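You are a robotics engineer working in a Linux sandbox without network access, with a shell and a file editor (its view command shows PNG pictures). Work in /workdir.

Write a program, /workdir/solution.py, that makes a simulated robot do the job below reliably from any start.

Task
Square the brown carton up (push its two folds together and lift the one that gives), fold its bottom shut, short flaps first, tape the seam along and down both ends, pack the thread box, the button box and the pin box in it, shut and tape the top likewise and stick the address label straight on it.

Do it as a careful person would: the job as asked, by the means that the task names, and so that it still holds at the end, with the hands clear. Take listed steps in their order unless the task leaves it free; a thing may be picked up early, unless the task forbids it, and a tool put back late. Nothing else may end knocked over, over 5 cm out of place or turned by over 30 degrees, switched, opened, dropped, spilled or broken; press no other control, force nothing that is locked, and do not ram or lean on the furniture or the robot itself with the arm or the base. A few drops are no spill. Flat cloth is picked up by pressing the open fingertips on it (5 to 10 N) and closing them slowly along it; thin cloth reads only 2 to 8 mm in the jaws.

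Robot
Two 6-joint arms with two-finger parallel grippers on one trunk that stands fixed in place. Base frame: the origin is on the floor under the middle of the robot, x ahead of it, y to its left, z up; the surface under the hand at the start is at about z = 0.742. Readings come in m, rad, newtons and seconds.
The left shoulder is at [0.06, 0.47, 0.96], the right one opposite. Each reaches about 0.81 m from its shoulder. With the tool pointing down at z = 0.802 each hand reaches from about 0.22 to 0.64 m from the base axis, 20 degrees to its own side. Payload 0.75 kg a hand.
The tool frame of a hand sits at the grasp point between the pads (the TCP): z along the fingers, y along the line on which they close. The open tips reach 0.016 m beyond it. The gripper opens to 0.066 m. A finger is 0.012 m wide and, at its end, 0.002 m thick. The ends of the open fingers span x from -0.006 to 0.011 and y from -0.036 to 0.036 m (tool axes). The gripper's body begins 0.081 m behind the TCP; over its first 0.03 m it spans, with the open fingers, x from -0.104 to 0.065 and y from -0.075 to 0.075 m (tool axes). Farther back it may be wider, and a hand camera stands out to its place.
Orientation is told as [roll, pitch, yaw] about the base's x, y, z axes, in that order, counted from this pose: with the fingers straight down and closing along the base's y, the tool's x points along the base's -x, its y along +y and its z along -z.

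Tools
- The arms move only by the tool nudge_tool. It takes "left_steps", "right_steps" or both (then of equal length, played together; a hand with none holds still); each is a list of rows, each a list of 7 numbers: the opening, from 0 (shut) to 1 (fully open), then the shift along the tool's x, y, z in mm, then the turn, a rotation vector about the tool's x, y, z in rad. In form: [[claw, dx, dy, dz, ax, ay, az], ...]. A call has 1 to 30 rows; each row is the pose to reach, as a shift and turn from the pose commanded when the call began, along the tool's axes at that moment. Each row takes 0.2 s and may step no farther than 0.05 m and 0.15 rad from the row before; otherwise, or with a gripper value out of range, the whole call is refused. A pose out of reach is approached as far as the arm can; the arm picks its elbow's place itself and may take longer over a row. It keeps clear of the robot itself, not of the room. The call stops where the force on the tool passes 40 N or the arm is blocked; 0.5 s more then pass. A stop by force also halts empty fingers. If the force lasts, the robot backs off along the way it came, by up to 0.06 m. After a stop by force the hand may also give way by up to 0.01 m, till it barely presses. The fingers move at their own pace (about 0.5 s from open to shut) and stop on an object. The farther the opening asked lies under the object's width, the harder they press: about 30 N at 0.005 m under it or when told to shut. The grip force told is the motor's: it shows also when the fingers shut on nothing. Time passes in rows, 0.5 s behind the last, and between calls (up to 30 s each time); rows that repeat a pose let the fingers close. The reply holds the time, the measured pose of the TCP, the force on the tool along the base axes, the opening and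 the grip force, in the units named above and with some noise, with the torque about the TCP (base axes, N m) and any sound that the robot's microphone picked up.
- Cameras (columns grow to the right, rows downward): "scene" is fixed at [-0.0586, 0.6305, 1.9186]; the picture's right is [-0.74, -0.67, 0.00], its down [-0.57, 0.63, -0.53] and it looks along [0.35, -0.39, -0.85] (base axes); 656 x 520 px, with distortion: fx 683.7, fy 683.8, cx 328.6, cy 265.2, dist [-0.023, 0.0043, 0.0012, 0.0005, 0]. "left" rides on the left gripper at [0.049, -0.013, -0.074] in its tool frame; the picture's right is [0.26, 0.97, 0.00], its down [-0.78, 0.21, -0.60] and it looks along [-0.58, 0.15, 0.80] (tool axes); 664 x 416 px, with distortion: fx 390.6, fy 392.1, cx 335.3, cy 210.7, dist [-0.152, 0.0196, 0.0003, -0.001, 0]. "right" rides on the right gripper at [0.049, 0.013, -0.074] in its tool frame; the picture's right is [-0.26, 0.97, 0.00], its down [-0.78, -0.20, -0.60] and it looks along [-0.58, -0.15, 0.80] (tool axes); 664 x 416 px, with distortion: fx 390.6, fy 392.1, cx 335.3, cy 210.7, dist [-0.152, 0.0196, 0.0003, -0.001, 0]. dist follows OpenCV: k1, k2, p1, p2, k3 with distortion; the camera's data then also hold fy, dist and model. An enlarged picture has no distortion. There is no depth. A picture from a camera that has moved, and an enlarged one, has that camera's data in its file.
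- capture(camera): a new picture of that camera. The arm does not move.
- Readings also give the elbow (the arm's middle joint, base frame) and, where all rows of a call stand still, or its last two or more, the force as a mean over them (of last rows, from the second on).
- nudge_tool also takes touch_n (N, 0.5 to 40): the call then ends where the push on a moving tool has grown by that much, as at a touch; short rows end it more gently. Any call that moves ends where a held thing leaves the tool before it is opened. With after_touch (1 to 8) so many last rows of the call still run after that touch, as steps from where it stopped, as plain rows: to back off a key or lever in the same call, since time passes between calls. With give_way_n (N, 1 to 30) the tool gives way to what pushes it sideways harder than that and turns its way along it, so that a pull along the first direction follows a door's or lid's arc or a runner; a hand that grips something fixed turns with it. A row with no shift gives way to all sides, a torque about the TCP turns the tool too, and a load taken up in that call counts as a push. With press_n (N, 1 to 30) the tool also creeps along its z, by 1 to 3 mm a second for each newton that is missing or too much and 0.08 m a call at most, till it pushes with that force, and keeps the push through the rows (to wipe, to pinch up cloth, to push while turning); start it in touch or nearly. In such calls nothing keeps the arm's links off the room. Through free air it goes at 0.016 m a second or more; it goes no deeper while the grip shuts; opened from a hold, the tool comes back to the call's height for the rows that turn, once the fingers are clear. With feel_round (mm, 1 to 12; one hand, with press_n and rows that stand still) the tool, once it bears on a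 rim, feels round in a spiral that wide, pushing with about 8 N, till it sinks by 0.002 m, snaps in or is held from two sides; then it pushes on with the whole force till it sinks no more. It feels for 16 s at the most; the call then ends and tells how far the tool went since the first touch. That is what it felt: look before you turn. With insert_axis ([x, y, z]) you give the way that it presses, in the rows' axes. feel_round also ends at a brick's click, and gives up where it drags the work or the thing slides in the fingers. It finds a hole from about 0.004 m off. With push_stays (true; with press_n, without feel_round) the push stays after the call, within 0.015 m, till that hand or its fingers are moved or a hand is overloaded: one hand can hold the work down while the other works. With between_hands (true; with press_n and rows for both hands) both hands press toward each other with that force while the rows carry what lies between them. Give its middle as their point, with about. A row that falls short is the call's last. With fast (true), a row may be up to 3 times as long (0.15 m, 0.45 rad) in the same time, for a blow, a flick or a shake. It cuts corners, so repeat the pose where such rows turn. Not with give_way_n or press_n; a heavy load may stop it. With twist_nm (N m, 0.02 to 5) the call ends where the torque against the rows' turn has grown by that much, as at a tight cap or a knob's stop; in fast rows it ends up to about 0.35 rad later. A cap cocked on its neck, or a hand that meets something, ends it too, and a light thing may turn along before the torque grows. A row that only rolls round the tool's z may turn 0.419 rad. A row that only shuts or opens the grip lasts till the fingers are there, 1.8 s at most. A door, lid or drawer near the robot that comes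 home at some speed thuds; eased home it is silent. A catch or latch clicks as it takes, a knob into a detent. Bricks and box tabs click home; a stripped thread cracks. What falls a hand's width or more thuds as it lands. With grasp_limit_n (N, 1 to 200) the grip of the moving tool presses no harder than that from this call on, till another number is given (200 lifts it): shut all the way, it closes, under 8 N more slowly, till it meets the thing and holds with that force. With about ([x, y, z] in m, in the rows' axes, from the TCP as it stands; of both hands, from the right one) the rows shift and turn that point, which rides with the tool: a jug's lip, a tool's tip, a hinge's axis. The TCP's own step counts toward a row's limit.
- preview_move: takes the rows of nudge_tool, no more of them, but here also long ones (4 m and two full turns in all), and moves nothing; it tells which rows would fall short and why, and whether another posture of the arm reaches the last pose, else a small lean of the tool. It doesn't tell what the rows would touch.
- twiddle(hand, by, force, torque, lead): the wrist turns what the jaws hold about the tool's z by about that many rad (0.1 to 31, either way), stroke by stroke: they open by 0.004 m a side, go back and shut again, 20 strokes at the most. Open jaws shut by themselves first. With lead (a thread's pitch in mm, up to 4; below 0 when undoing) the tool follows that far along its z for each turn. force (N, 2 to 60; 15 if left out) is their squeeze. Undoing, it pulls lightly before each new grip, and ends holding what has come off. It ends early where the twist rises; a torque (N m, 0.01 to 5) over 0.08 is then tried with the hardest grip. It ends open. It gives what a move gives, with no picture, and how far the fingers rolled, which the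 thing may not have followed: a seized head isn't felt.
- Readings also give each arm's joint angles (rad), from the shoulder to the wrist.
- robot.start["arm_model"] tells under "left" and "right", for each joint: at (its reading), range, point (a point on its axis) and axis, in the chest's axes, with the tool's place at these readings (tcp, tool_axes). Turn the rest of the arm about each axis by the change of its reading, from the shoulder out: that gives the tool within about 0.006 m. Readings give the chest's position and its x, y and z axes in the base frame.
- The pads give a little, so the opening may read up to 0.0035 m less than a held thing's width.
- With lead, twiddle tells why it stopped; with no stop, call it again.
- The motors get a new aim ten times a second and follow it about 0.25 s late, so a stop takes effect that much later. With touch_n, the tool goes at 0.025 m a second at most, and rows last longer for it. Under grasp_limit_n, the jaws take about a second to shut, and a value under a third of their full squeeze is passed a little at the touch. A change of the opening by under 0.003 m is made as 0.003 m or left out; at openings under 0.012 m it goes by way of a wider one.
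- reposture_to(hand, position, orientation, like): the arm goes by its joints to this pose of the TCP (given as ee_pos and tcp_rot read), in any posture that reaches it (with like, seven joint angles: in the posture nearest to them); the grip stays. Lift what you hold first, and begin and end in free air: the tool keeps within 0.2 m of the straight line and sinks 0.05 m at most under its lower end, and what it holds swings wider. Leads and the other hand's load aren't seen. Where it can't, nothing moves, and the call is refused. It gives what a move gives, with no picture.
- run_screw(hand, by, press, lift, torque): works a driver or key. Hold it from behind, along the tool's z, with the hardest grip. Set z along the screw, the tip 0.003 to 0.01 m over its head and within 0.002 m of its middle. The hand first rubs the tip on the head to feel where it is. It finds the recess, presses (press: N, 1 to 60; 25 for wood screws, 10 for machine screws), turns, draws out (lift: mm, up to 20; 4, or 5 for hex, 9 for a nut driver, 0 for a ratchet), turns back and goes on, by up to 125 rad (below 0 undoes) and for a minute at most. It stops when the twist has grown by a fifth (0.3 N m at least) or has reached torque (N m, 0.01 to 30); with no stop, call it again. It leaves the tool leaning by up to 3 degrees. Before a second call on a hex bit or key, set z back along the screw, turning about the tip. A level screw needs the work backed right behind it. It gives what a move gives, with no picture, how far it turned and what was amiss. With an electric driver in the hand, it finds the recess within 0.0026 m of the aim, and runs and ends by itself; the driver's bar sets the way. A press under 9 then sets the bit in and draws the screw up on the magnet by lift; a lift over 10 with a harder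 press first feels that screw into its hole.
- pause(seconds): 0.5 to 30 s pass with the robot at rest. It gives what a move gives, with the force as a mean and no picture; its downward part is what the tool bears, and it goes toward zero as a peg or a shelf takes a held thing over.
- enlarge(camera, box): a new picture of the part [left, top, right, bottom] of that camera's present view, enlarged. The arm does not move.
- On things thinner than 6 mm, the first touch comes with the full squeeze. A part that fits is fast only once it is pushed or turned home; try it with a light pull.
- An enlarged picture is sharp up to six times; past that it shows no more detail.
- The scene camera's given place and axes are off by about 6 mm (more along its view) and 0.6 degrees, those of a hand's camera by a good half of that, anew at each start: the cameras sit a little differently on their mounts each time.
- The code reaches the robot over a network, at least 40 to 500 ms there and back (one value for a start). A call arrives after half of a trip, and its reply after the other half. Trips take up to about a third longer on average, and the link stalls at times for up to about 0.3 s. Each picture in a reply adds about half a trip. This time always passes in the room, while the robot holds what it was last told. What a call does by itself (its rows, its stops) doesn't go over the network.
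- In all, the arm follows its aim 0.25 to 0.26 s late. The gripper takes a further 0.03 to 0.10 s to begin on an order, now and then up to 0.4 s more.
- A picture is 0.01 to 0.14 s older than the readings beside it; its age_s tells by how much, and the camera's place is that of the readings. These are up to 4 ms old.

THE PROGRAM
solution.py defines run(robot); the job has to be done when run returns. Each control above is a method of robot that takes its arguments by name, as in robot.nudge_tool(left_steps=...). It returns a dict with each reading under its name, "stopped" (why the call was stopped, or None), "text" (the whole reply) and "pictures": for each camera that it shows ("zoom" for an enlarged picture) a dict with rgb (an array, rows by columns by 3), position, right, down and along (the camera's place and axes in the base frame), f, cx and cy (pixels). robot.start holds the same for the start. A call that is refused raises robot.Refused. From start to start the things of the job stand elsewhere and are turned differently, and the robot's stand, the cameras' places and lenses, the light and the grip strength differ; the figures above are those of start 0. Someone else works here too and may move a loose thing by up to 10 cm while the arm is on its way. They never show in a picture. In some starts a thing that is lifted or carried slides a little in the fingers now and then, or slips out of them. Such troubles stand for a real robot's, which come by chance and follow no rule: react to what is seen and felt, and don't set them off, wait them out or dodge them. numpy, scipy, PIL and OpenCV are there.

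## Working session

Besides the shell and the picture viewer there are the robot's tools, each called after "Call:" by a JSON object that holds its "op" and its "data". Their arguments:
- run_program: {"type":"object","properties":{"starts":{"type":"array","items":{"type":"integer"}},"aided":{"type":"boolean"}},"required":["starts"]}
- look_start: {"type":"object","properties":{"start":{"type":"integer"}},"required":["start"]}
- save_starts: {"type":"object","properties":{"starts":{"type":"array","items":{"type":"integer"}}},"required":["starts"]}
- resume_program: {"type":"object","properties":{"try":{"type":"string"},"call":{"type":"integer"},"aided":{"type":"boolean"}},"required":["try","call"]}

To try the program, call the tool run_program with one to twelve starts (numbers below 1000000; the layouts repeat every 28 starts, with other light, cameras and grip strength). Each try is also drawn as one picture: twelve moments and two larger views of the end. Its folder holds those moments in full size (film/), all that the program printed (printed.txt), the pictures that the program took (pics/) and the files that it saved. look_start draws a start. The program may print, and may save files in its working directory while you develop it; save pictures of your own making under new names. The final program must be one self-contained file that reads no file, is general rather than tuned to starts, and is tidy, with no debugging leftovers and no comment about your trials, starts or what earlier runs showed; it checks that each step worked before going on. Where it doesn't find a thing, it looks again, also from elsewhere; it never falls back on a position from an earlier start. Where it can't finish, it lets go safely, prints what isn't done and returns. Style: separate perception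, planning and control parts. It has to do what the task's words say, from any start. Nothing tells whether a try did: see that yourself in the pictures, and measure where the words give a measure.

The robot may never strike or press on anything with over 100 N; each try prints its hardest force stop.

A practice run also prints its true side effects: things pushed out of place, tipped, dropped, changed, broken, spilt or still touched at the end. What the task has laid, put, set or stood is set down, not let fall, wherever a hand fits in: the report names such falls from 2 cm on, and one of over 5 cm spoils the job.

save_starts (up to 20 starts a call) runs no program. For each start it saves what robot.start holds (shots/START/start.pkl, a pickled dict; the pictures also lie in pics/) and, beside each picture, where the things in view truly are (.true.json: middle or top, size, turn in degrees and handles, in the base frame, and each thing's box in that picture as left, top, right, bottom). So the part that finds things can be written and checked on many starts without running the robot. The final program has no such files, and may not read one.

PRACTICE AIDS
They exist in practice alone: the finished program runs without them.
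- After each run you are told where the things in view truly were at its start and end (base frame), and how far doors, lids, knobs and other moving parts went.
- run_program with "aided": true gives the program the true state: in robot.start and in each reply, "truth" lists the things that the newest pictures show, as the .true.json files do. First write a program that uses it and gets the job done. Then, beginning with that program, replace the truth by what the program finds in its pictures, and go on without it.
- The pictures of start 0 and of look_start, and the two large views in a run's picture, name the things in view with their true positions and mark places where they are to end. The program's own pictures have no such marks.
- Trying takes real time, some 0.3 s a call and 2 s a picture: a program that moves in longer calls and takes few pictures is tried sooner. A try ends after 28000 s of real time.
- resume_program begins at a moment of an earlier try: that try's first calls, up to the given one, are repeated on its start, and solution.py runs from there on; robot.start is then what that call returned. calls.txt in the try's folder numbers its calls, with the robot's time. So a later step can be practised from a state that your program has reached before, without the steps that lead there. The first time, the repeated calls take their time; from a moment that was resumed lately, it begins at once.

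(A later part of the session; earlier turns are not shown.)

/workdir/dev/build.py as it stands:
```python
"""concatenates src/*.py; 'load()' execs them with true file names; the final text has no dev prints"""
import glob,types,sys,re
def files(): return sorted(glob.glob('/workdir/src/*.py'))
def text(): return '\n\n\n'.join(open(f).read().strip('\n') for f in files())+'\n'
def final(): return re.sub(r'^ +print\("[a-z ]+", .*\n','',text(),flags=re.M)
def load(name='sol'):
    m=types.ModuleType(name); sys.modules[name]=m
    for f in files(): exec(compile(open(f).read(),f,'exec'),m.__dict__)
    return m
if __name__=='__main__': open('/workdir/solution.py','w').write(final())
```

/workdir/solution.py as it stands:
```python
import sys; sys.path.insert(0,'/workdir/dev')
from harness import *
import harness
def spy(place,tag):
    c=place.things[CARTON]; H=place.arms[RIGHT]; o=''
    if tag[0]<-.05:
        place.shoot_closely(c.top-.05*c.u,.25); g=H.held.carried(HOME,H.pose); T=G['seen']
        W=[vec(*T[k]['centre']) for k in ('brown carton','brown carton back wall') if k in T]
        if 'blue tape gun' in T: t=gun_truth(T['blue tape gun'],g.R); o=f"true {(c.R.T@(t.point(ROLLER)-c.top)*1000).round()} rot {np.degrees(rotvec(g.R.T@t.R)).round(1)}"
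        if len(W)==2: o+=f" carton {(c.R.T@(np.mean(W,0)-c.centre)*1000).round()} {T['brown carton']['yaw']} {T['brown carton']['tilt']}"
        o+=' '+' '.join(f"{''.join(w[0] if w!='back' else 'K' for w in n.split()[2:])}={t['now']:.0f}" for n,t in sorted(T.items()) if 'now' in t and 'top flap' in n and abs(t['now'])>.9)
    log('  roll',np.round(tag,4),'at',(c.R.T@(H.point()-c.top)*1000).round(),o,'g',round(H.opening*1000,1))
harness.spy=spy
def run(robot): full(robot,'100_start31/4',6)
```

```bash
cd /workdir && cat src/35* && cat src/60*
```

```text
# ======================================================================================
# Perception: the things of the job
# ======================================================================================

TABLE_Z, MAT_Z = 0.74, 0.742
MAT_HALF, MAT_TINT = vec(0.145, 0.19), vec(-0.385, 0.37)
MAT_SHAPE = Shape([slab(*np.outer(MAT_HALF, (-1, 1)), (-0.0005, 0), "green")], 0.006)
POSTER_SHAPE = Shape([slab((0, 0.305), (-0.215, 0.215), (-0.003, 0), "white")], 0.01)

LENGTH, WIDTH, HEIGHT, FLAP, CARD = 0.2, 0.14, 0.096, 0.0712, 0.0034
SHORT_FLAP_DROP = 0.004
FRONT, FAR_END, BACK, NEAR_END = range(4)
UPPER, LOWER = 1, 5
SHORT_FLAPS, LONG_FLAPS = (UPPER + FAR_END, UPPER + NEAR_END), (UPPER + FRONT, UPPER + BACK)


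def carton_links(joints):
    """Frames of the walls, upper and lower flaps: x along the wall, z out of the carton."""
    side = WIDTH * blend(X, Y, joints[0])
    corners = np.array([ZERO, LENGTH * X, LENGTH * X + side, side]) - LENGTH / 2 * X
    along = unit(np.roll(corners, -1, 0) - corners)
    out = np.cross(along, Z)
    walls = np.stack([along, np.tile(Z, (4, 1)), out], -1)
    middles = (corners + np.roll(corners, -1, 0)) / 2 + CARD / 2 * out
    hinges = (HEIGHT / 2 - SHORT_FLAP_DROP * vec(0, 1, 0, 1))[:, None] * Z
    upper = walls @ about(0, -np.radians(joints[UPPER:UPPER + 4]))
    lower = walls @ about(2, np.pi) @ about(0, -np.radians(joints[LOWER:LOWER + 4]))
    return np.vstack([walls, upper, lower]), np.vstack([middles, middles + hinges,
                                                        middles - hinges])


def carton_shape():
    card = (-CARD / 2, CARD / 2)
    long_wall = slab((-LENGTH / 2, LENGTH / 2), (-HEIGHT / 2, HEIGHT / 2), card, "card")
    low = HEIGHT / 2 - SHORT_FLAP_DROP
    short_wall = slab((-WIDTH / 2, WIDTH / 2), (-low, low), card, "card")
    long_flap = slab((-LENGTH / 2, LENGTH / 2), (0, FLAP), card, "card")
    short_flap = slab((0.004 - WIDTH / 2, WIDTH / 2 - 0.004), (0, FLAP), card, "card")
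    return Shape([long_wall, short_wall] * 2 + [long_flap, short_flap] * 4, 0.01, carton_links)


CARTON_SHAPE = carton_shape()


class Carton(Thing):
    """The carton. Its frame lies on the inside of the front wall: u along it, v into the carton
    and w toward the upper flaps. Its joints are the angle between the walls, then how far each
    upper and each lower flap is folded in."""

    @property
    def u(self):
        return self.R[:, 0]

    @property
    def v(self):
        return self.R[:, 1]

    @property
    def corner_angle(self):
        return self.joints[0]

    @property
    def is_rigid(self):
        """Whether it stands on its taped bottom."""
        return bool(self.joints[LOWER] > 45)

    @property
    def centre(self):
        return self.p + WIDTH / 2 * blend(self.u, self.v, self.corner_angle)

    @property
    def top(self):
        return self.centre + HEIGHT / 2 * self.R[:, 2]

    def with_joints(self, first, *angles):
        joints = self.joints.copy()
        joints[first:first + len(angles)] = angles
        return self.at(joints=joints)


def apart(a, b):
    """How far two places of the carton are from each other, at its ends."""
    return norm(a.centre - b.centre) + LENGTH / 2 * norm(a.u - b.u)


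def lying_carton(x, y, yaw, corner_angle=2.0):
    R = turn(Z, yaw) @ turn(X, 90)
    return Carton(CARTON_SHAPE, vec(x, y, MAT_Z + CARD), R, [corner_angle] + [0] * 8)


def standing_carton(centre, yaw, lower_shut=False):
    R = turn(Z, yaw)
    height = MAT_Z + HEIGHT / 2 + (CARD / 2 if lower_shut else FLAP)
    p = vec(centre[0], centre[1], height) - WIDTH / 2 * R[:, 1]
    return Carton(CARTON_SHAPE, p, R, [90] + [0] * 4 + [90 * lower_shut] * 4)


def box_shape(length, width, height, colour):
    return Shape([slab((-length / 2, length / 2), (-width / 2, width / 2),
                       (-height / 2, height / 2), colour)], 0.005)


BOX_SIZES = {"thread box": vec(0.105, 0.052, 0.034), "button box": vec(0.082, 0.048, 0.032),
             "pin box": vec(0.072, 0.044, 0.026)}
BOX_SHAPES = {name: box_shape(*size, colour)
              for (name, size), colour in zip(BOX_SIZES.items(), ("green", "purple", "red"))}

# The gun's frame: origin in the middle of the roll, x toward the roller, z along the roll's axis.
ROLLER, ROLLER_RADIUS = vec(0.104, -0.058, 0), 0.0125
HANDLE_WIDTH, GUN_MASS = 0.02, 0.45
GUN_Z = TABLE_Z + 0.029
GUN_SHAPE = Shape([
    disc(vec(0, 0), 0.055, (-0.024, 0.024), "tape"),
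    disc(vec(0, 0), 0.037, (0.024, 0.025), "blue"),
    slab((-0.191, -0.06), (-0.0355, -0.0145), (-0.0155, 0.0155), "blue"),
    disc(ROLLER[:2], ROLLER_RADIUS, (-0.024, 0.024), "tape", 12),
    Solid(np.array([(0.0485, 0.023), (0.0925, -0.064), (0.0935, -0.0635), (0.0495, 0.0235)]),
          -0.024, 0.024, "tape"),
    Solid(np.array([(0.0945, -0.0335), (0.112, -0.05), (0.113, -0.049), (0.0955, -0.0325)]),
          -0.024, 0.024, "tape"),
    Solid(np.array([(-0.075, -0.04), (0.1, -0.066), (0.115, -0.055), (0.1, -0.03), (0, 0.015),
                    (-0.075, 0.015)]), -0.029, -0.027, ""),
], 0.006)

# The label's frame: x from the end that is free on the feeder to the other end.
LABEL_LENGTH, LABEL_WIDTH, LABEL_Z = 0.1, 0.062, TABLE_Z + 0.0755
LABEL_SOLID = slab((-LABEL_LENGTH / 2, LABEL_LENGTH / 2), (-LABEL_WIDTH / 2, LABEL_WIDTH / 2),
                   (-0.0003, 0), "white")
FEEDER_SOLID = slab((-0.016, 0.091), (-0.059, 0.059), (TABLE_Z - LABEL_Z, -0.0005), "dark")
LABEL_SHAPE = Shape([LABEL_SOLID], 0.004)
FEEDER_SHAPE = Shape([FEEDER_SOLID, LABEL_SOLID], 0.005)
BARE_FEEDER_SHAPE = Shape([FEEDER_SOLID], 0.005)


class Kind(NamedTuple):
    """A thing that lies loose on the table, and how well its outline must agree with pictures."""
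    model: Thing
    radius: float
    period: int
    least: float


CARTON, GUN, FEEDER, LABEL = "carton", "tape gun", "label feeder", "label"
KINDS = {CARTON: Kind(lying_carton(0, 0, 0), 0.22, 360, 0.55),
         GUN: Kind(Thing(GUN_SHAPE, GUN_Z * Z, LEVEL), 0.17, 360, 0.42),
         FEEDER: Kind(Thing(FEEDER_SHAPE, LABEL_Z * Z, LEVEL), 0.11, 360, 0.42),
         **{name: Kind(Thing(BOX_SHAPES[name], (TABLE_Z + size[2] / 2) * Z, LEVEL), 0.07, 180, 0.55)
            for name, size in BOX_SIZES.items()}}


def on_table(thing):
    return np.r_[0.02, 0.02, 0, 0, 0, 10, np.zeros(len(thing.joints))]


def in_hand(hand_pose, slides, swings):
    """How far a held thing may have slid along and swung about each of the tool's axes."""
    p, R = hand_pose

    def spread(thing):
        return ([np.r_[slide * axis, ZERO] for slide, axis in zip(slides, R.T)]
                + [swing * np.r_[np.radians(np.cross(axis, thing.p - p)), axis]
                   for swing, axis in zip(swings, R.T)])
    return spread


def best_fit(trials, views, others=(), spread=on_table):
    """Refines each trial; gives the best and its agreement with the views."""
    fits = [refine(trial, views, spread(trial), others) for trial in trials]
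    best = max(fits, key=lambda fit: score(fit, views, 0.002, others))
    return best, agreement(best, views, others)


def find(kind, views, region, others=()):
    """A thing's best place in a region of the table, and its agreement with the views."""
    trials = sightings(kind.model, views, region, np.arange(0, kind.period, 10), others)
    return best_fit(trials, views, others)


def box_extent(name, box):
    """Length, width and height of a box as it lies."""
    length, width, height = BOX_SIZES[name]
    return vec(length, width, height) if abs(box.R[2, 2]) > 0.7 else vec(length, height, width)


def on_its_side(name):
    model = KINDS[name].model.at((TABLE_Z + BOX_SIZES[name][1] / 2) * Z, turn(X, 90))
    return KINDS[name]._replace(model=model)


def share_in_carton(carton, name, view):
    """How much of a box's top the view shows inside the open carton; thin fringes don't count."""
    size, colour, cell = BOX_SIZES[name], BOX_SHAPES[name].colours[0], 0.0025
    along, across = np.meshgrid(np.arange(-0.095, 0.096, cell), np.arange(-0.065, 0.066, cell))
    points = carton.centre + np.stack([along, across, 0 * along - 0.012], -1) @ carton.R.T
    mask = (view.read(view.colour(colour), view.project(points)) > 0.5).astype(np.uint8)
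    for operation, width in ((cv2.MORPH_CLOSE, 3), (cv2.MORPH_OPEN, 5)):
        mask = cv2.morphologyEx(mask, operation, np.ones((width, width), np.uint8))
    return mask.sum() * cell ** 2 / (size[0] * size[1])


def tape_marks(carton, views):
    """By how much the middle is warmer in colour than the sides: up the near end, along the seam
    and down the far end. NaN where no view shows it."""
    end, across = LENGTH / 2 + CARD, (-0.05, -0.04, -0.009, 0.009, 0.04, 0.05)
    stations = ([(-end, z, -X) for z in (-0.024, -0.012)]
                + [(x, CARD / 2, Z) for x in np.linspace(-0.085, 0.085, 6)]
                + [(end, z, X) for z in (-0.012, -0.024)])
    marks = np.full(len(stations), np.nan)
    for view, (index, (x, z, out)) in itertools.product(views, enumerate(stations)):
        points = carton.top + np.array([(x, y, z) for y in across]) @ carton.R.T
        pixels = view.project(points[None])
        if unit(view.position - points[2]) @ carton.R @ out > 0.25 and view.clear(pixels).all():
            warmth = view.read(view.warmth, pixels)[0]
            middle, sides = warmth[2:4].min(), np.median(warmth[[0, 1, 4, 5]])
            marks[index] = np.fmax(marks[index], middle - sides)
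    return marks


def slit_darkness(carton, views):
    """How much darker the views are where the slits between the flat carton's flaps should be."""
    across = WIDTH - LENGTH / 2 - 0.002 + np.linspace(-0.012, 0.012, 13)
    points = np.array([[carton.point(vec(s, 0.006, sign * w)) for s in across]
                       for sign in (-1, 1) for w in np.linspace(0.06, 0.11, 6)])
    total = 0.0
    for view in views:
        pixels = view.project(points)
        light = view.read(view.light, pixels)[view.clear(pixels).all(1)]
        total += np.clip(light[:, [0, -1]].min(1) - light[:, 3:-3].min(1), 0, 0.4).sum()
    return total


def right_way_round(carton, views):
    """The flat carton looks the same when turned by half a turn, save for its slits."""
    other = carton.at(carton.p + WIDTH * carton.u, turn(Z, 180) @ carton.R)
    return max((carton, other), key=lambda trial: slit_darkness(trial, views))


def fit_carton(carton, views, others, loose=()):
    """Fits the carton's place, and its joints; those named in loose may be at any angle."""
    spread = np.r_[0.01, 0.01, 0, 0, 0, 5, 4, [5] * 4, [0] * 4]
    carton = refine(carton, views, spread, others, (0.02, 0.012, 0.008))
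    for joint in loose:
        angles = np.arange(5, 130, 8) if joint == 0 else np.arange(-46, 91, 8)
        carton = sweep(carton, views, 6 + joint, angles - carton.joints[joint], 0.004, others)
    return refine(carton, views, spread, others, (0.008, 0.005, 0.003, 0.002))


def carton_matches(guess, view, turns, reach, count=3):
    return silhouette_matches(guess, guess.centre, view, "card", turns, reach, count)


def track_carton(guesses, views, others, loose=()):
    """The carton as the views show it, and its agreement; the first view is the scene's."""
    fits = [fit_carton(guesses[0], views, others, loose)]
    if agreement(fits[0], views, others) < 0.5:
        fits += [fit_carton(trial, views, others, loose) for guess in guesses
                 for trial in carton_matches(guess, views[0], range(-50, 51, 10), 0.13)]
    best = max(fits, key=lambda fit: score(fit, views, 0.003, others))
    return best, agreement(best, views, others)


def search_carton(guesses, view, others):
    """The carton wherever one view shows it, standing or lying like one of the guesses."""
    best = fit_carton(guesses[0], [view], others)
    if agreement(best, [view], others) < 0.45:
        fits = [fit_carton(near, [view], others) for guess in guesses
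                for far in carton_matches(guess, view, range(-90, 90, 12), 0.3)
                for near in carton_matches(far, view, range(-24, 25, 8), 0.06, 1)]
        best = max([best] + fits, key=lambda fit: score(fit, [view], 0.003, others))
    return best, agreement(best, [view], others, 60)


def fit_held_gun(gun, hand_pose, views, others):
    """The gun as it hangs in the fingers, about whose closing line it may have swung."""
    p, R = hand_pose
    trials = [gun.carried((p, LEVEL), (p, turn(R[:, 1], swing))) for swing in (0, -8, 8, -20, 20)]
    return best_fit(trials, views, others, in_hand(hand_pose, (0.004, 0.001, 0.004), (0.7, 4, 0.7)))


def fit_held_label(label, hand_pose, views, others):
    """The label as it lies between the pads, were it not to droop; and its agreement."""
    tips = (hand_pose[0] + TIP * hand_pose[1][:, 2], hand_pose[1])
    across, normal = label.R[:, 1], label.R[:, 2]
    trials = [label.carried((tips[0], LEVEL), (tips[0], turn(across, droop) @ turn(normal, skew)))
              for droop in (0, 10, 22) for skew in (0, -10, 10)]
    seen = best_fit(trials, views, others, in_hand(tips, (0.004, 0.001, 0.004), (6, 6, 1)))[0]
    flat = rot(np.cross(seen.R[:, 2], normal))
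    return (seen.carried((tips[0], LEVEL), (tips[0], flat)),
            max(agreement(seen, [view], others, 30) for view in views))


def find_poster(mat, view):
    """The poster that leans behind the mat, or None."""
    trials = [Thing(POSTER_SHAPE, mat.p + vec(x, y, 0), turn(Z, yaw) @ turn(Y, -60))
              for x in np.arange(0.16, 0.42, 0.02) for y in np.arange(-0.175, 0.18, 0.035)
              for yaw in range(-12, 13, 6)]
    trials.sort(key=lambda trial: -score(trial, [view], 0.012))
    fits = [refine(trial, [view], (0.02, 0.02, 0, 0, 0, 5), reaches=(0.03, 0.02, 0.012, 0.006))
            for trial in trials[:4]]
    best = max(fits, key=lambda fit: score(fit, [view], 0.005))
    return best if evidence(best, [view], 0.006).sum() > 25 else None
# ======================================================================================
# Control
# ======================================================================================

class Stopped(Trouble):
    """The robot ended a move early."""


class Hand:
    """What is known of one arm. Poses are true ones, save sent and read, which are the robot's."""

    def __init__(self, side):
        self.side = side
        self.offsets = np.zeros(6)
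        self.read_q = self.read = self.opening = self.force = None
        self.aim = Goal(grip=1.0, push=ZERO)
        self.sent, self.in_step = None, False
        self.rubbing, self.bias = np.zeros(6), np.zeros(6)
        self.let_go()

    def let_go(self):
        self.load, self.load_centre = 0.0, ZERO
        self.holding = self.held = self.cargo = self.tool_point = self.upright = None

    def hold(self, name, thing, balls):
        """Notes where the held thing is now; the balls cover it in its own frame."""
        self.holding, self.held = name, thing.carried(self.pose, HOME)
        self.cargo = cargo_of(self.held, balls)

    def take_reading(self, reply):
        signs = vec(-1, 1, 1, -1, 1, -1) if self.side == LEFT else 1
        self.read_q = np.delete(reply[self.side + "_joint angles"], 2) * signs
        R = Rotation.from_euler("xyz", reply[self.side + "_tcp_rot"]).as_matrix() @ DOWN
        self.read = (np.array(reply[self.side + "_ee_pos"], float), R)
        self.opening = reply[self.side + "_grip_width"]
        self.force = np.array(reply[self.side + "_contact_force"], float)

    @property
    def q(self):
        return self.read_q + self.offsets

    @property
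    def pose(self):
        return corrected(self.side, self.read_q, self.offsets, self.read)

    @property
    def aimed_q(self):
        q = nearest_form(posture(self.side, self.aim.p, self.aim.R), self.q)
        return self.q if np.isnan(q).any() else q

    @property
    def tips(self):
        p, R = self.pose
        return p + TIP * R[:, 2]

    def point(self, pose=None):
        p, R = pose or self.pose
        return p if self.tool_point is None else p + R @ self.tool_point

    def distance(self, goal):
        p, R = self.pose
        return norm(goal.p - p) + 0.1 * norm(rotvec(goal.R.T @ R))

    def nearest(self, commands):
        return int(np.argmin([self.distance(command.goal) for command in commands]))

    def commands(self, path):
        """The poses to send so that the hand follows the path in spite of sag and friction."""
        p, R, pushes = (np.array([getattr(goal, key) for goal in path])
                        for key in ("p", "R", "push"))
        start = self.aimed_q
        q = joint_path(self.side, p, R, start)
        if joint_room(q).min() < 0:
            raise Trouble(f"the {self.side} hand cannot reach {p[joint_room(q).argmin()].round(3)}")
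        chain = Chain(self.side, q)
        point = self.point((chain.p, chain.R))
        travel = np.diff(q, axis=0, prepend=start[None])
        if self.tool_point is None:
            gain = np.diff(pushes, axis=0, prepend=self.aim.push[None])
            travel += chain.torques(point, gain) / JOINT_STIFFNESS
        rubbing = [self.rubbing]
        for step in travel:
            rubbing.append(np.clip(rubbing[-1] + step / 0.003, -1, 1))
        torques = chain.torques(point, pushes) - chain.weight_torques(self.load, self.load_centre)
        sag = torques / JOINT_STIFFNESS
        lag = (JOINT_FRICTION + JOINT_DRAG * np.abs(sag)) * rubbing[1:]
        sent = Chain(self.side, q - self.offsets + self.bias + sag + lag)
        return [Command(*entry) for entry in zip(sent.p, sent.R, path, rubbing[1:])]


class Command(NamedTuple):
    """The pose that is sent for a goal, and the way in which each joint then rubs (-1 to 1)."""
    p: np.ndarray
    R: np.ndarray
    goal: Goal
    rubbing: np.ndarray

    @property
    def lead(self):
        return self.p - self.goal.p


def steps_between(a, b, step, spin):
    return int(np.ceil(max(norm(b.p - a.p) / step, norm(rotvec(a.R.T @ b.R)) / spin) - 1e-6))


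class Arms:
    """Moves the two hands along paths."""

    def __init__(self, robot):
        self.robot = robot
        self.hands = {side: Hand(side) for side in SIDES}
        self.sounds = []
        self._note(robot.start)
        for hand in self.hands.values():
            hand.sent = hand.read
            hand.aim = Goal(*hand.pose, 1.0, ZERO)

    def __getitem__(self, side):
        return self.hands[side]

    def _note(self, reply):
        if "left_ee_pos" in reply:
            for hand in self.hands.values():
                hand.take_reading(reply)
        self.sounds += str(reply.get("heard") or "").replace(",", " ").split()

    def call(self, tool, **arguments):
        try:
            reply = getattr(self.robot, tool)(**arguments)
        except self.robot.Refused as refusal:
            raise Trouble(f"{tool} was refused: {refusal}") from None
        self._note(reply)
        return reply

    def wait(self, seconds):
        self.call("pause", seconds=seconds)

    def calibrate(self, side, offsets):
        hand = self[side]
        p, R = corrected(side, hand.aimed_q - hand.offsets, offsets - hand.offsets, hand.aim[:2])
        hand.aim, hand.offsets = hand.aim._replace(p=p, R=R), offsets

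    def get_in_step(self, side):
        """In free air: sends a whole pose, so that what the robot was told is known again."""
        hand = self[side]
        if hand.in_step:
            return
        p, R = hand.read[0] + 0.015 * Z, hand.read[1]
        try:
            self.call("reposture_to", hand=side, position=p.tolist(),
                      orientation=Rotation.from_matrix(R @ DOWN).as_euler("xyz").tolist())
        except Trouble:
            return
        hand.sent, hand.in_step, hand.bias = (p, R), True, np.zeros(6)
        hand.aim = Goal(*hand.pose, hand.aim.grip, ZERO)

    def move(self, paths, step=0.03, spin=0.12, hold=0, restarts=0, **options):
        """Plays a goal or a list of goals for each hand named in paths, all in time.

        After a stop it goes on from where the hands are, so many times as restarts allows.
        """
        paths = self._fill(paths, step, spin, hold)
        rows = self._limit({side: self[side].commands(path) for side, path in paths.items()})
        count = len(next(iter(rows.values())))
        turning = max(sum(norm(rotvec(a.R.T @ b.R)) for a, b in zip(row, row[1:]))
                      for row in rows.values())
        size = int(np.ceil(count / np.ceil(count / (30 if turning < 2.5 else 18))))
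        for first in range(0, count, size):
            part = {side: row[first:first + size] for side, row in rows.items()}
            try:
                self._send(part, options)
            except Stopped:
                if not restarts:
                    raise
                done = first + max(self[side].nearest(row) for side, row in part.items())
                rest = {side: [c.goal for c in row[done:]] for side, row in rows.items()}
                self.move(rest, step, spin, 0, restarts - 1, **options)
                return

    def _fill(self, paths, step, spin, hold):
        filled = {side: [self[side].aim] for side in paths}
        for goals in zip(*([path] if isinstance(path, Goal) else path for path in paths.values())):
            ends = [(path[-1], Goal(*(old if new is None else new
                                      for old, new in zip(path[-1], goal))))
                    for path, goal in zip(filled.values(), goals)]
            count = max(max(steps_between(a, b, step, spin), int(np.ceil(
                norm(b.push - a.push) / 4 - 1e-6)), 1) for a, b in ends)
            for path, (a, b) in zip(filled.values(), ends):
                path += [between(a, b, share)._replace(push=a.push + share * (b.push - a.push))
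                         for share in np.arange(1, count + 1) / count]
        return {side: path[1:] + path[-1:] * hold for side, path in filled.items()}

    def _limit(self, rows):
        """Splits the steps that are too long for the robot, or too sudden for a loaded arm."""
        limited = {side: [Command(*self[side].sent, self[side].aim, None)] for side in rows}
        loaded = any(self[side].load for side in rows)
        for commands in zip(*rows.values()):
            ends = [(row[-1], command) for row, command in zip(limited.values(), commands)]
            count = max(max(steps_between(a, b, 0.049, 0.148),
                            1 + loaded * int(norm(b.lead - a.lead) / 0.008)) for a, b in ends)
            for row, (a, b) in zip(limited.values(), ends):
                row += [between(a, b, share) for share in np.arange(1, count + 1) / count]
        return {side: row[1:] for side, row in limited.items()}

    def _send(self, rows, options):
        steps = {}
        for side, row in rows.items():
            p, R = self[side].sent
            steps[side + "_steps"] = [
                np.r_[c.goal.grip, 1000 * R.T @ (c.p - p), rotvec(R.T @ c.R)].tolist() for c in row]
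        reply = self.call("nudge_tool", **steps, **options)
        short = "out of reach" in reply["text"]
        for side, row in rows.items():
            hand, last = self[side], row[-1]
            if reply["stopped"] or short:
                last, hand.in_step = row[hand.nearest(row)], False
            hand.sent, hand.aim, hand.rubbing = last[:2], last.goal, last.rubbing
        if "commanded pose is now the measured" in reply["text"]:
            for hand in self.hands.values():
                hand.sent, hand.aim = hand.read, Goal(*hand.pose, hand.aim.grip, ZERO)
        for hand in (self[side] for side in rows):
            if hand.distance(hand.aim) > 0.07:
                short, hand.in_step = True, False
        for hand in self.hands.values():
            if hand.holding not in (None, LABEL) and hand.opening < 0.012:
                lost = hand.holding
                hand.let_go()
                raise Trouble(f"the {lost} has slipped out of the fingers")
        if reply["stopped"] or short:
            raise Stopped(reply["stopped"] or "a hand could not follow its path")

    def venture(self, paths, step, lag):
        """Plays paths goal by goal; if a hand is held up, all go back the way they came."""
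        ways_back = {side: [] for side in paths}
        try:
            for goals in zip(*paths.values()):
                for side, way in ways_back.items():
                    way.insert(0, self[side].aim._replace(push=ZERO))
                self.move(dict(zip(paths, goals)), step=step, hold=1)
                print("lag", [round(1000 * norm(self[side].pose[0] - self[side].aim.p)) for side in paths])
                if max(norm(self[side].pose[0] - self[side].aim.p) for side in paths) > lag:
                    raise Stopped("a hand was held up")
        except Stopped:
            self.move(ways_back, step=step, restarts=2)
            raise

    def shift(self, side, by, **options):
        aim = self[side].aim
        R = within_reach(side, aim.p + by, aim.R, ZERO, reach=0.598)
        self.move({side: Goal(aim.p + by, R)}, **options)

    def lower(self, side, goal):
        """Goes down to a goal, or until the hand is held up."""
        hand = self[side]
        for stage in self._fill({side: goal}, 0.006, 0.1, 0)[side]:
            if hand.pose[0][2] - hand.aim.p[2] > 0.008:
                return
            self.move({side: stage})

    def grip(self, side, opening, hold=3, **options):
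        self.move({side: Goal(grip=opening)}, hold=hold, **options)

    def settle(self, *sides, tolerance=0.001):
        """In free air: works off what the hands still lack of their aims."""
        for _ in range(3):
            paths = {}
            for hand in (self[side] for side in sides):
                if norm(hand.point() - hand.point(hand.aim[:2])) > tolerance:
                    error = hand.aimed_q - hand.q
                    error[np.abs(error) < 0.001] = 0
                    rubbing = np.where(error != 0, np.sign(error), hand.rubbing)
                    share = np.where(rubbing * hand.rubbing > 0, 1, 0.5)
                    hand.bias = np.clip(hand.bias + share * error, -0.06, 0.06)
                    hand.rubbing, paths[hand.side] = rubbing, hand.aim
            if not paths:
                return
            self.move(paths)

    def level(self, side, height):
        """Works a hand to a height in small steps."""
        for _ in range(6):
            lack = height - self[side].pose[0][2]
            if abs(lack) > 0.0005:
                self.shift(side, np.clip(0.7 * lack, -0.002, 0.002) * Z)

    def feel(self, side, direction, distance=0.03, step=0.003):
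        """Steps in a direction until the hand stays behind; returns where, or None."""
        hand, least = self[side], np.inf
        for _ in range(int(distance / step) + 1):
            self.shift(side, step * direction)
            lag = (hand.aim.p - hand.pose[0]) @ direction
            if lag - least > 0.9 * step:
                return hand.pose[0]
            least = min(lag, least + 0.0005)
        return None
```

```bash
cd /workdir && ls runs | tail -22; for n in 31 37 42; do echo == $n; cat runs/099_start$n/printed.txt; ls runs/099_start$n; done; cat dev/harness.py; cat dev/sol_full.py; cat dev/gs.py
```

```text
097_start16
097_start18
097_start21
097_start24
097_start25
097_start7
098_start15
099_start30
099_start31
099_start32
099_start33
099_start34
099_start35
099_start36
099_start37
099_start39
099_start42
099_start45
099_start47
100_start31
100_start37
101_start31
== 31
Trying again, as the right hand cannot reach [ 0.376 -0.251  0.777].
Trying again, as the right hand cannot reach [ 0.377 -0.252  0.777].
Trying again, as the right hand cannot reach [ 0.377 -0.252  0.777].
Trying again, as the right hand cannot reach [ 0.377 -0.252  0.777].
Trying again, as the right hand cannot reach [ 0.377 -0.252  0.777].
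Trying again, as the right hand cannot reach [ 0.377 -0.252  0.777].
Stopped, as the right hand cannot reach [ 0.377 -0.252  0.777]. Not done: tidying up.
calls.txt
film
film.png
pics
printed.txt
solution.py
== 37
Trying again, as the tape gun has slipped out of the fingers.
Trying again, as the tape gun has slipped out of the fingers.
calls.txt
film
film.png
pics
printed.txt
solution.py
== 42
Trying again, as the gun is not in the hand as it should be.
Trying again, as the right hand finds no free way to [ 0.559 -0.295  0.912].
Trying again, as the right hand finds no free way to [ 0.559 -0.295  0.912].
Trying again, as the right hand finds no free way to [ 0.559 -0.295  0.912].
Trying again, as the right hand finds no free way to [ 0.559 -0.295  0.912].
Trying again, as the right hand finds no free way to [ 0.559 -0.295  0.912].
Trying again, as the right hand finds no free way to [ 0.559 -0.295  0.912].
Trying again, as the right hand finds no free way to [ 0.559 -0.295  0.912].
Trying again, as the right hand finds no free way to [ 0.559 -0.295  0.912].
Trying again, as the right hand finds no free way to [ 0.559 -0.295  0.912].
Trying again, as the right hand finds no free way to [ 0.559 -0.295  0.912].
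Trying again, as the right hand finds no free way to [ 0.559 -0.295  0.912].
Trying again, as the right hand finds no free way to [ 0.559 -0.295  0.912].
Trying again, as the right hand finds no free way to [ 0.559 -0.295  0.912].
Trying again, as the right hand finds no free way to [ 0.559 -0.295  0.912].
Trying again, as the right hand finds no free way to [ 0.559 -0.295  0.912].
Trying again, as the right hand finds no free way to [ 0.559 -0.295  0.912].
Trying again, as the right hand finds no free way to [ 0.559 -0.295  0.912].
Trying again, as the right hand finds no free way to [ 0.559 -0.295  0.912].
Trying again, as the right hand finds no free way to [ 0.559 -0.295  0.912].
Trying again, as the right hand finds no free way to [ 0.559 -0.295  0.912].
Trying again, as the right hand finds no free way to [ 0.559 -0.295  0.912].
Trying again, as the right hand finds no free way to [ 0.559 -0.295  0.912].
Trying again, as the right hand finds no free way to [ 0.559 -0.295  0.912].
Trying again, as the right hand finds no free way to [ 0.559 -0.295  0.912].
Trying again, as the right hand finds no free way to [ 0.559 -0.295  0.912].
Trying again, as the right hand finds no free way to [ 0.559 -0.295  0.912].
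Trying again, as the right hand finds no free way to [ 0.559 -0.295  0.912].
Trying again, as the right hand finds no free way to [ 0.559 -0.295  0.912].
A hand still holds something, as the right hand finds no free way to [ 0.559 -0.295  0.912].
Stopped, as the right hand finds no free way to [ 0.559 -0.295  0.912]. Not done: taping its top, sticking the label on, tidying up.
calls.txt
film
film.png
pics
printed.txt
solution.py
"""dev wrapper: logs, stores every shot with truth, checkpoints. solution.py: from harness import *; def run(robot): play(robot,[steps],ckpt)"""
import sys,os,io,pickle,time,traceback; sys.path.insert(0,'/workdir/dev')
import build; sol=build.load()
from sol import *
from scipy.optimize import least_squares
np.set_printoptions(precision=4,suppress=True,linewidth=220)
LOG=None; G=dict(n=0,truth={},t0=time.time(),place=None)
def log(*a):
    global LOG
    LOG=LOG or open('log.txt','a',buffering=1); print(f"[{G['n']}]",*a,file=LOG)
sol.print=log
def shapes():
    d={k:v for k,v in vars(sol).items() if isinstance(v,Shape)}; d.update(BOX_SHAPES); return d
def dump(o,f):
    ids={id(v):k for k,v in shapes().items()}
    class P(pickle.Pickler):
        def persistent_id(s,x): return 'robot' if isinstance(x,Proxy) else ids.get(id(x)) if isinstance(x,Shape) else None
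    P(f).dump(o)
def undump(f,robot=None):
    class U(pickle.Unpickler):
        def persistent_load(s,k): return robot if k=='robot' else shapes()[k]
    return U(f).load()
class Proxy:
    def __init__(s,r): s.r=r; s.start=r.start; s.Refused=r.Refused; G['truth']={t['name']:t for t in r.start.get('truth',[])}
    def __getattr__(s,name):
        if name.startswith('__'): raise AttributeError(name)
        def f(**k):
            try: r=getattr(s.r,name)(**k)
            except s.Refused as e: log('REFUSED',name,str(e)[:150]); raise
            G['n']+=1
            if 'time_s' in r: G['last']=r
            if r.get('pictures'): G['seen']={t['name']:t for t in r.get('truth',[])}; G['truth'].update(G['seen'])
            if r.get('stopped') or 'out of reach' in r.get('text',''): log('!!',r.get('stopped') or [l for l in r['text'].split('\n') if 'out of reach' in l][0][:170])
            if r.get('heard'): log('heard',r['heard'])
            return r
        return f
_shoot=Workplace.shoot
def shoot(s,camera,box=None):
    sh=_shoot(s,camera,box); pic=dict(sh.picture); pic['rgb']=cv2.imencode('.png',pic['rgb'])[1]
    with open('shots.pkl','ab') as f: dump(dict(n=G['n'],shot=sh._replace(picture=pic),truth=G.get('seen',{}),things=dict(s.things),hands={h:s.arms[h].pose for h in SIDES}),f)
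    return sh
Workplace.shoot=shoot
def load_shots(run):
    out=[]; f=open(f'/workdir/runs/{run}/shots.pkl','rb')
    while True:
        try: d=undump(f)
        except EOFError: return out
        out.append(d)
def decoded(d): return d['shot']._replace(picture=dict(d['shot'].picture,rgb=cv2.imdecode(d['shot'].picture['rgb'],1)))
def save(place,name):
    with open(name+'.pkl','wb') as f: dump((G['n'],G['truth'],place),f)
    log('CKPT',name,f"t={G.get('last',{}).get('time_s',0):.0f} real={time.time()-G['t0']:.0f} cpu={time.process_time():.0f}")
def restore(path,robot=None):
    G['n'],G['truth'],place=undump(open(f'/workdir/runs/{path}.pkl','rb'),robot); return place
def show(place,tag='',*hs):
    o=tag
    for h in hs or SIDES:
        H=place.arms[h]; p,R=H.pose; o+=f" |{h[0]} {(p*1000).round().astype(int)} e{np.round((p-H.aim.p)*1000).astype(int)} r{np.round(np.degrees(rotvec(R@H.aim.R.T))).astype(int)} F{H.force.round().astype(int)} g{H.opening*1000:.0f}"
    log(o)
def play(robot,steps,ckpt=None):
    r=Proxy(robot); place=restore(ckpt,r) if ckpt else Workplace(r); G['place']=place
    if ckpt:
        was=[place.arms[h].read[0] for h in SIDES]; place.arms._note(robot.start)
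        if max(norm(place.arms[h].read[0]-w) for h,w in zip(SIDES,was))>.012: log('REPLAY DIVERGED'); return
    for i,s in enumerate(steps):
        try: s(place)
        except Trouble as e: log('TROUBLE',s.__name__,e,[f'{f.name}:{f.lineno}' for f in traceback.extract_tb(e.__traceback__)][1:]); save(place,'trouble'); return
        except Exception: log(traceback.format_exc()[-1200:]); return
        save(place,G.get('names',{}).get(i,s.__name__))
def truth_things():
    import layouts; return layouts.from_truth(G['truth'])
def joints(tag=''):
    T=G.get('seen',{}); c=T.get('brown carton')
    log('   true',tag,' '.join(f"{''.join(w[0] if w!='back' else 'K' for w in n.split()[2:])}={t['now']:.0f}" for n,t in sorted(T.items()) if 'now' in t and 'carton' in n and abs(t['now'])>.9 and 'back wall' not in n),(c['centre'],c['yaw'],c['tilt']) if c else '')
def errors(place):
    T=G['truth']; o=''
    for k,n,off,da in ((CARTON,'brown carton',ZERO,0),(GUN,'blue tape gun',vec(.037,.0075,0),0),(FEEDER,'address label',ZERO,90),*((b,b,ZERO,0) for b in BOX_SIZES)):
        if k in place.things and n in T:
            t=place.things[k]; o+=f" {k.split()[0]} {((t.p-vec(*T[n]['centre'])-turn(Z,T[n]['yaw'])@off)*1000).round().astype(int)[:2]}{wrap(heading(t.R[:,0])-T[n]['yaw']-da,KINDS[k].period):.0f}"
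    log('   errors',o)

def true_carton():
    T=G['truth']; W=[vec(*T[k]['centre']) for k in ('brown carton','brown carton back wall') if k in T]; return (np.mean(W,0).round(3),T['brown carton']['yaw'])
_track=sol.track
def track(*a,**k):
    r=_track(*a,**k); joints(str(true_carton())); return r
sol.track=track
def named(name,f): g=lambda p:f(p); g.__name__=name; return g

def true_gun():
    t=G.get('seen',{}).get('blue tape gun'); return t
_roll=sol.roll
def roll(place,stages,hold=0):
    r=_roll(place,stages,hold); spy(place,stages[-1]); return r
sol.roll=roll
def spy(place,tag):
    c=place.things[CARTON]; H=place.arms[RIGHT]; o=''
    if G.get('spy'):
        place.shoot_closely(H.point(),.1); g=H.held.carried(HOME,H.pose); T=G['seen']
        if 'blue tape gun' in T: t=gun_truth(T['blue tape gun'],g.R); o=f"true {(c.R.T@(t.point(ROLLER)-c.top)*1000).round()} rot {np.degrees(rotvec(g.R.T@t.R)).round(1)} {T.get('brown carton',{}).get('centre')}"
    log('  roll',tag,'at',(c.R.T@(H.point()-c.top)*1000).round(),o,'F',(c.R.T@H.force).round(),'g',round(H.opening*1000,1),'ff',round(G['last']['right_finger_force']),'q2',H.q[2].round(2))
_settle=Arms.settle
def settle(s,*sides,**k):
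    n=G['n']; e0=[(s[h].point()-s[h].point(s[h].aim[:2]))*1000 for h in sides]; _settle(s,*sides,**k)
    if G.get('spy'): log('  settle',G['n']-n,[(a.round(),((s[h].point()-s[h].point(s[h].aim[:2]))*1000).round()) for a,h in zip(e0,sides)])
Arms.settle=settle
def gun_truth(t,R):
    c=vec(*t['centre']); h=vec(*t['handles'][0])-c
    def f(x):
        Q=rot(x)@R; g=Q[:,0]
        return np.r_[(Q@[-.094,-.0175,0]-h)/.001,(Q[2,2]-np.cos(np.radians(t['tilt'])))/.01,g@turn(Z,t['yaw'])[:,1]/.01,x/.5]
    Q=rot(least_squares(f,np.zeros(3)).x)@R; return Thing(GUN_SHAPE,c+Q@vec(.037,.0075,0),Q)
_send=Arms._send
def send(s,rows,options):
    before={h:s[h].read_q.copy() for h in rows}
    try: _send(s,rows,options)
    except Trouble as e: show(G['place'],'STOP '+str(e)[:40],*rows); raise
    finally: note_move(s,rows,options,before)
def note_move(s,rows,options,before):
    with open('moves.pkl','ab') as f:
        for h,row in rows.items():
            H=s[h]; qs=[nearest_form(posture(h,c.p,c.R),H.read_q) for c in row[-3:]]
            pickle.dump(dict(n=G['n'],side=h,sent=qs,read=H.read_q,before=before[h],rub=H.rubbing,load=H.load,centre=H.load_centre,push=H.aim.push,bias=H.bias,step=H.in_step,opt=bool(options),off=H.offsets,aim=H.aimed_q),f)
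Arms._send=send

ALL=[named(f'{i}',s) for i,(s,_) in enumerate(STEPS)]
def full(robot,ckpt=None,upto=99): play(robot,ALL[int(ckpt.split('/')[1])+1 if ckpt else 0:upto],ckpt)
def peek(place,tag,c):
    place.shoot_closely(c.top,.2); T=G['seen']; o=f'{tag}'
    for s in SIDES:
        H=place.arms[s]; o+=f" |{s[0]} {(c.R.T@(H.tips-c.top)*1000).round().astype(int)} lag{(c.R.T@(H.pose[0]-H.aim.p)*1000).round().astype(int)} F{(c.R.T@H.force).round().astype(int)} g{H.opening*1000:.0f}"
    W=[vec(*T[k]['centre']) for k in ('brown carton','brown carton back wall') if k in T]
    if len(W)==2: o+=f" carton {(c.R.T@(np.mean(W,0)-c.centre)*1000).round().astype(int)}"
    log(o,' '.join(f"{''.join(w[0] if w!='back' else 'K' for w in n.split()[2:])}={t['now']:.0f}" for n,t in sorted(T.items()) if 'now' in t and 'flap' in n and abs(t['now'])>.9))
import sys; sys.path.insert(0,'/workdir/dev')
from harness import *
def run(robot): full(robot)
"""per taping pass: gun offset, force needed, prise, marks"""
import sys,re,glob
rows=[]
for run in sys.argv[1:]:
  for d in sorted(glob.glob(f'/workdir/runs/{run}_*')):
    cur=None; top=0
    try: L=open(d+'/log.txt').read().replace('np.float64','').split('\n')
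    except: continue
    for l in L:
        if 'CKPT 6' in l: top=1
        m=re.match(r'\[\d+\] gun ([\d.]+) \[([^\]]+)\] \[([^\]]+)\]',l)
        if m: cur=dict(run=d.split('/')[-1].replace('start',''),top=top,off=[int(float(x)) for x in m[2].split()],rot=[int(float(x)) for x in m[3].split()],f=0,rip=None,h=0); continue
        if not cur: continue
        if 'heard' in l and 'rip' in l: cur['h']=1
        m=re.match(r'\[(\d+)\]\s+roll \(([^,]+), \(?([^,)]+)\)?, (\d+), ([^,]+), ([^)]+)\) at \[([^\]]+)\].* g ([\d.]+)',l)
        if m:
            if float(m[2])==-.119: cur['g0']=float(m[8])
            if m[4]=='26':
                cur['f']=float(m[5]); cur['x']=int(float(m[7].split()[0])); cur['dg']=round(float(m[8])-cur.get('g0',0),1)
                if cur['h'] and cur['rip'] is None: cur['rip']=cur['f']
            cur['h']=0
        if ' tape [' in l: v=[float(x) for x in l.split('[')[2].strip(']\n').split()]; cur['m']=''.join('#' if x>.08 else '.' for x in v); rows.append(cur); cur=None
import collections
B=collections.defaultdict(list)
for r in rows: B[r['off'][2]//4*4].append(f"{r['f']:g}{'t' if r['top'] else ''}{'' if r['m'][:2]=='##' else '!'}/{r['off'][0]}")
for k in sorted(B): print(k,' '.join(B[k]))
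for r in rows:
    if '.' in r['m']: print(r)
import numpy as np
R=[r for r in rows if r['f']]
A=np.array([[r['off'][0],r['off'][2]+193*np.radians(r['rot'][1]),r['rot'][1],r['f']+2*(r['m'][:2]!='##'),r['off'][2]] for r in R])
print(np.corrcoef(A.T).round(2)); print(A.mean(0).round(1),A.std(0).round(1))
for a in sorted(A.round().astype(int).tolist(),key=lambda a:a[3]): print(a[:4],end='')
```

```bash
cd /workdir && cat dev/pp.py; grep -n "" runs/099_start42/calls.txt | sed -n '470,545p' | cut -c1-150; python3 dev/gs.py 094 097 100 | tail -12
```

```text
"""pp.py RUN cols name.. -> view/a.png from the try's own pics"""
import sys,glob,cv2,numpy as np
run,cols=sys.argv[1],int(sys.argv[2]); w=1300//cols; h=int(w*.7); I=[]
for n in sys.argv[3:]:
    r=run
    if ':' in n: r,n=n.split(':'); r=run.split('_')[0]+'_start'+r
    f=(glob.glob(f'/workdir/runs/{r}/pics/{n}_*.png')+glob.glob(f'/workdir/runs/{r}/film/{n[1:]}_*.png' if n[0]=='f' else '/x'))[0]
    im=cv2.imread(f); s=min(w/im.shape[1],h/im.shape[0]); x=cv2.resize(im,None,fx=s,fy=s,interpolation=cv2.INTER_AREA); c=np.zeros((h,w,3),'u1'); c[:min(h,x.shape[0]),:min(w,x.shape[1])]=x[:h,:w]
    cv2.putText(c,r[-2:]+' '+f.split('/')[-1][:-4],(4,14),0,.45,(0,255,255),1); I.append(c)
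I+=[I[0]*0]*(-len(I)%cols); cv2.imwrite('/workdir/view/a.png',np.vstack([np.hstack(I[i:i+cols]) for i in range(0,len(I),cols)]))
470:470 1003.9 s nudge_tool
471:471 1005.4 s nudge_tool
472:472 1006.9 s nudge_tool
473:473 1008.4 s nudge_tool
474:474 1010.1 s nudge_tool
475:475 1011.7 s nudge_tool
476:476 1013.0 s nudge_tool
477:477 1014.3 s nudge_tool
478:478 1030.0 s pause
479:479 1033.0 s nudge_tool
480:480 1036.6 s nudge_tool
481:481 1039.9 s nudge_tool
482:482 1040.1 s capture
483:483 1043.4 s nudge_tool
484:484 1043.6 s capture
485:485 1044.0 s enlarge
486:486 1057.1 s nudge_tool
487:487 1062.5 s nudge_tool
488:488 1062.7 s enlarge
489:489 1063.0 s capture
490:490 1063.3 s capture
491:491 1064.4 s nudge_tool
492:492 1065.4 s nudge_tool
493:493 1066.3 s nudge_tool
494:494 1068.5 s nudge_tool
495:495 1069.8 s nudge_tool
496:496 1071.3 s nudge_tool
497:497 1072.9 s nudge_tool
498:498 1074.4 s nudge_tool
499:499 1075.9 s nudge_tool
500:500 1091.6 s pause
501:501 1093.9 s nudge_tool
502:502 1096.7 s nudge_tool
503:503 1096.9 s capture
504:504 1099.5 s nudge_tool
505:505 1099.7 s capture
506:506 1100.1 s enlarge
507:507 1106.0 s nudge_tool
508:508 1106.2 s capture
509:509 1106.6 s enlarge
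510:510 1108.1 s nudge_tool
511:511 1109.0 s nudge_tool
512:512 1109.9 s nudge_tool
513:513 1110.8 s nudge_tool
514:514 1112.2 s nudge_tool
515:515 1114.9 s nudge_tool
516:516 1117.3 s nudge_tool
517:517 1121.2 s nudge_tool
518:518 1124.9 s nudge_tool
519:519 1126.4 s nudge_tool
520:520 1130.8 s nudge_tool
521:521 1135.0 s nudge_tool
522:522 1139.1 s nudge_tool
523:523 1139.3 s enlarge
524:524 1139.7 s capture
525:525 1140.0 s capture
526:526 1141.1 s nudge_tool
527:527 1142.0 s nudge_tool
528:528 1144.7 s nudge_tool
529:529 1144.9 s capture
530:530 1145.3 s enlarge
531:531 1147.4 s nudge_tool
532:532 1149.6 s nudge_tool
533:533 1151.7 s nudge_tool
534:534 1153.0 s nudge_tool
535:535 1155.5 s nudge_tool
536:536 1157.9 s nudge_tool
537:537 1160.3 s nudge_tool
538:538 1162.4 s nudge_tool
539:539 1164.5 s nudge_tool
540:540 1165.9 s nudge_tool
541:541 1168.0 s nudge_tool
542:542 1170.1 s nudge_tool
543:543 1172.5 s nudge_tool
544:544 1174.6 s nudge_tool
545:545 1176.7 s nudge_tool
{'run': '097_12', 'top': 0, 'off': [1, 0, 19], 'rot': [0, -3, 0], 'f': 12.5, 'rip': None, 'h': 0, 'g0': 21.6, 'x': -96, 'dg': 1.2, 'm': '..########'}
{'run': '097_13', 'top': 0, 'off': [1, 0, 10], 'rot': [0, -2, 0], 'f': 12.5, 'rip': None, 'h': 0, 'g0': 21.8, 'x': -88, 'dg': 3.0, 'm': '..########'}
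{'run': '097_13', 'top': 1, 'off': [-4, 1, 18], 'rot': [0, -3, 0], 'f': 12.5, 'rip': 2.0, 'h': 0, 'g0': 22.1, 'x': -80, 'dg': 3.7, 'm': '..########'}
{'run': '097_7', 'top': 1, 'off': [3, 1, 12], 'rot': [0, -2, 0], 'f': 0, 'rip': None, 'h': 0, 'm': '..........'}
{'run': '100_31', 'top': 0, 'off': [2, 2, 21], 'rot': [0, -4, 0], 'f': 12.5, 'rip': None, 'h': 0, 'g0': 21.8, 'x': -95, 'dg': 0.9, 'm': '..########'}
[[ 1.    0.06 -0.14 -0.08  0.12]
 [ 0.06  1.   -0.78  0.54  0.91]
 [-0.14 -0.78  1.   -0.63 -0.97]
 [-0.08  0.54 -0.63  1.    0.63]
 [ 0.12  0.91 -0.97  0.63  1.  ]]
[ 2.9  4.5 -1.2  8.8  8.6] [3.  3.1 1.6 2.6 8.2]
[3, 4, -1, 5][-2, -5, 4, 5][-1, 4, -1, 5][5, 1, 1, 5][5, 4, 0, 5][-1, 2, 1, 6][3, 4, 0, 6][13, 2, 0, 6][0, -1, 0, 6][4, -1, 2, 6][0, -2, 3, 6][2, 7, -1, 6][5, 2, 1, 6][6, 6, -2, 6][3, 5, -2, 6][1, 2, 0, 8][2, 6, -1, 8][-2, 5, 0, 8][2, 2, -2, 8][4, 6, -1, 8][3, 7, -1, 8][8, 6, -3, 8][3, -1, 0, 8][2, 5, -2, 8][6, 2, 0, 8][8, 5, -2, 8][5, 3, -2, 8][1, 7, -2, 8][-3, 10, -2, 8][0, -1, 0, 8][3, 5, -1, 8][7, 5, -2, 8][2, 2, -1, 10][5, 8, 0, 10][4, 6, -3, 10][5, 3, -2, 10][0, 5, -2, 10][3, 7, -3, 11][4, 7, -2, 11][3, 6, -3, 11][4, 6, -2, 11][0, 8, -3, 11][7, 6, -3, 11][4, 8, -3, 11][5, 9, -4, 11][5, 5, -2, 12][4, 8, -1, 14][1, 9, -3, 14][1, 3, -2, 14][-4, 8, -3, 14][2, 8, -4, 14]
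```

```bash
cd /workdir && ls runs/099_start42/pics | tr '\n' ' ' | cut -c1-3000 | grep -o '5[0-9][0-9]_[a-z]*.png' | tr '\n' ' '; ls runs/099_start42/pics | tail -30 | tr '\n' ' '
```

```text
536_right.json 536_right.png 537_zoom.json 537_zoom.png 540_zoom.json 540_zoom.png 541_left.json 541_left.png 542_right.json 542_right.png 556_left.json 556_left.png 558_right.json 558_right.png 559_zoom.json 559_zoom.png 561_right.json 561_right.png 562_zoom.json 562_zoom.png 576_zoom.json 576_zoom.png 577_left.json 577_left.png 578_right.json 578_right.png 582_left.json 582_left.png 583_zoom.json 583_zoom.png 
```

```bash
cd /workdir && ls runs/099_start42/pics | grep png | tail -24 | tr '\n' ' '; python3 dev/pp.py 099_start42 3 561 562 576 577 582 583
```

```text
497_left.png 498_right.png 508_left.png 510_right.png 511_zoom.png 514_zoom.png 515_left.png 516_right.png 534_left.png 536_right.png 537_zoom.png 540_zoom.png 541_left.png 542_right.png 556_left.png 558_right.png 559_zoom.png 561_right.png 562_zoom.png 576_zoom.png 577_left.png 578_right.png 582_left.png 583_zoom.png 
```

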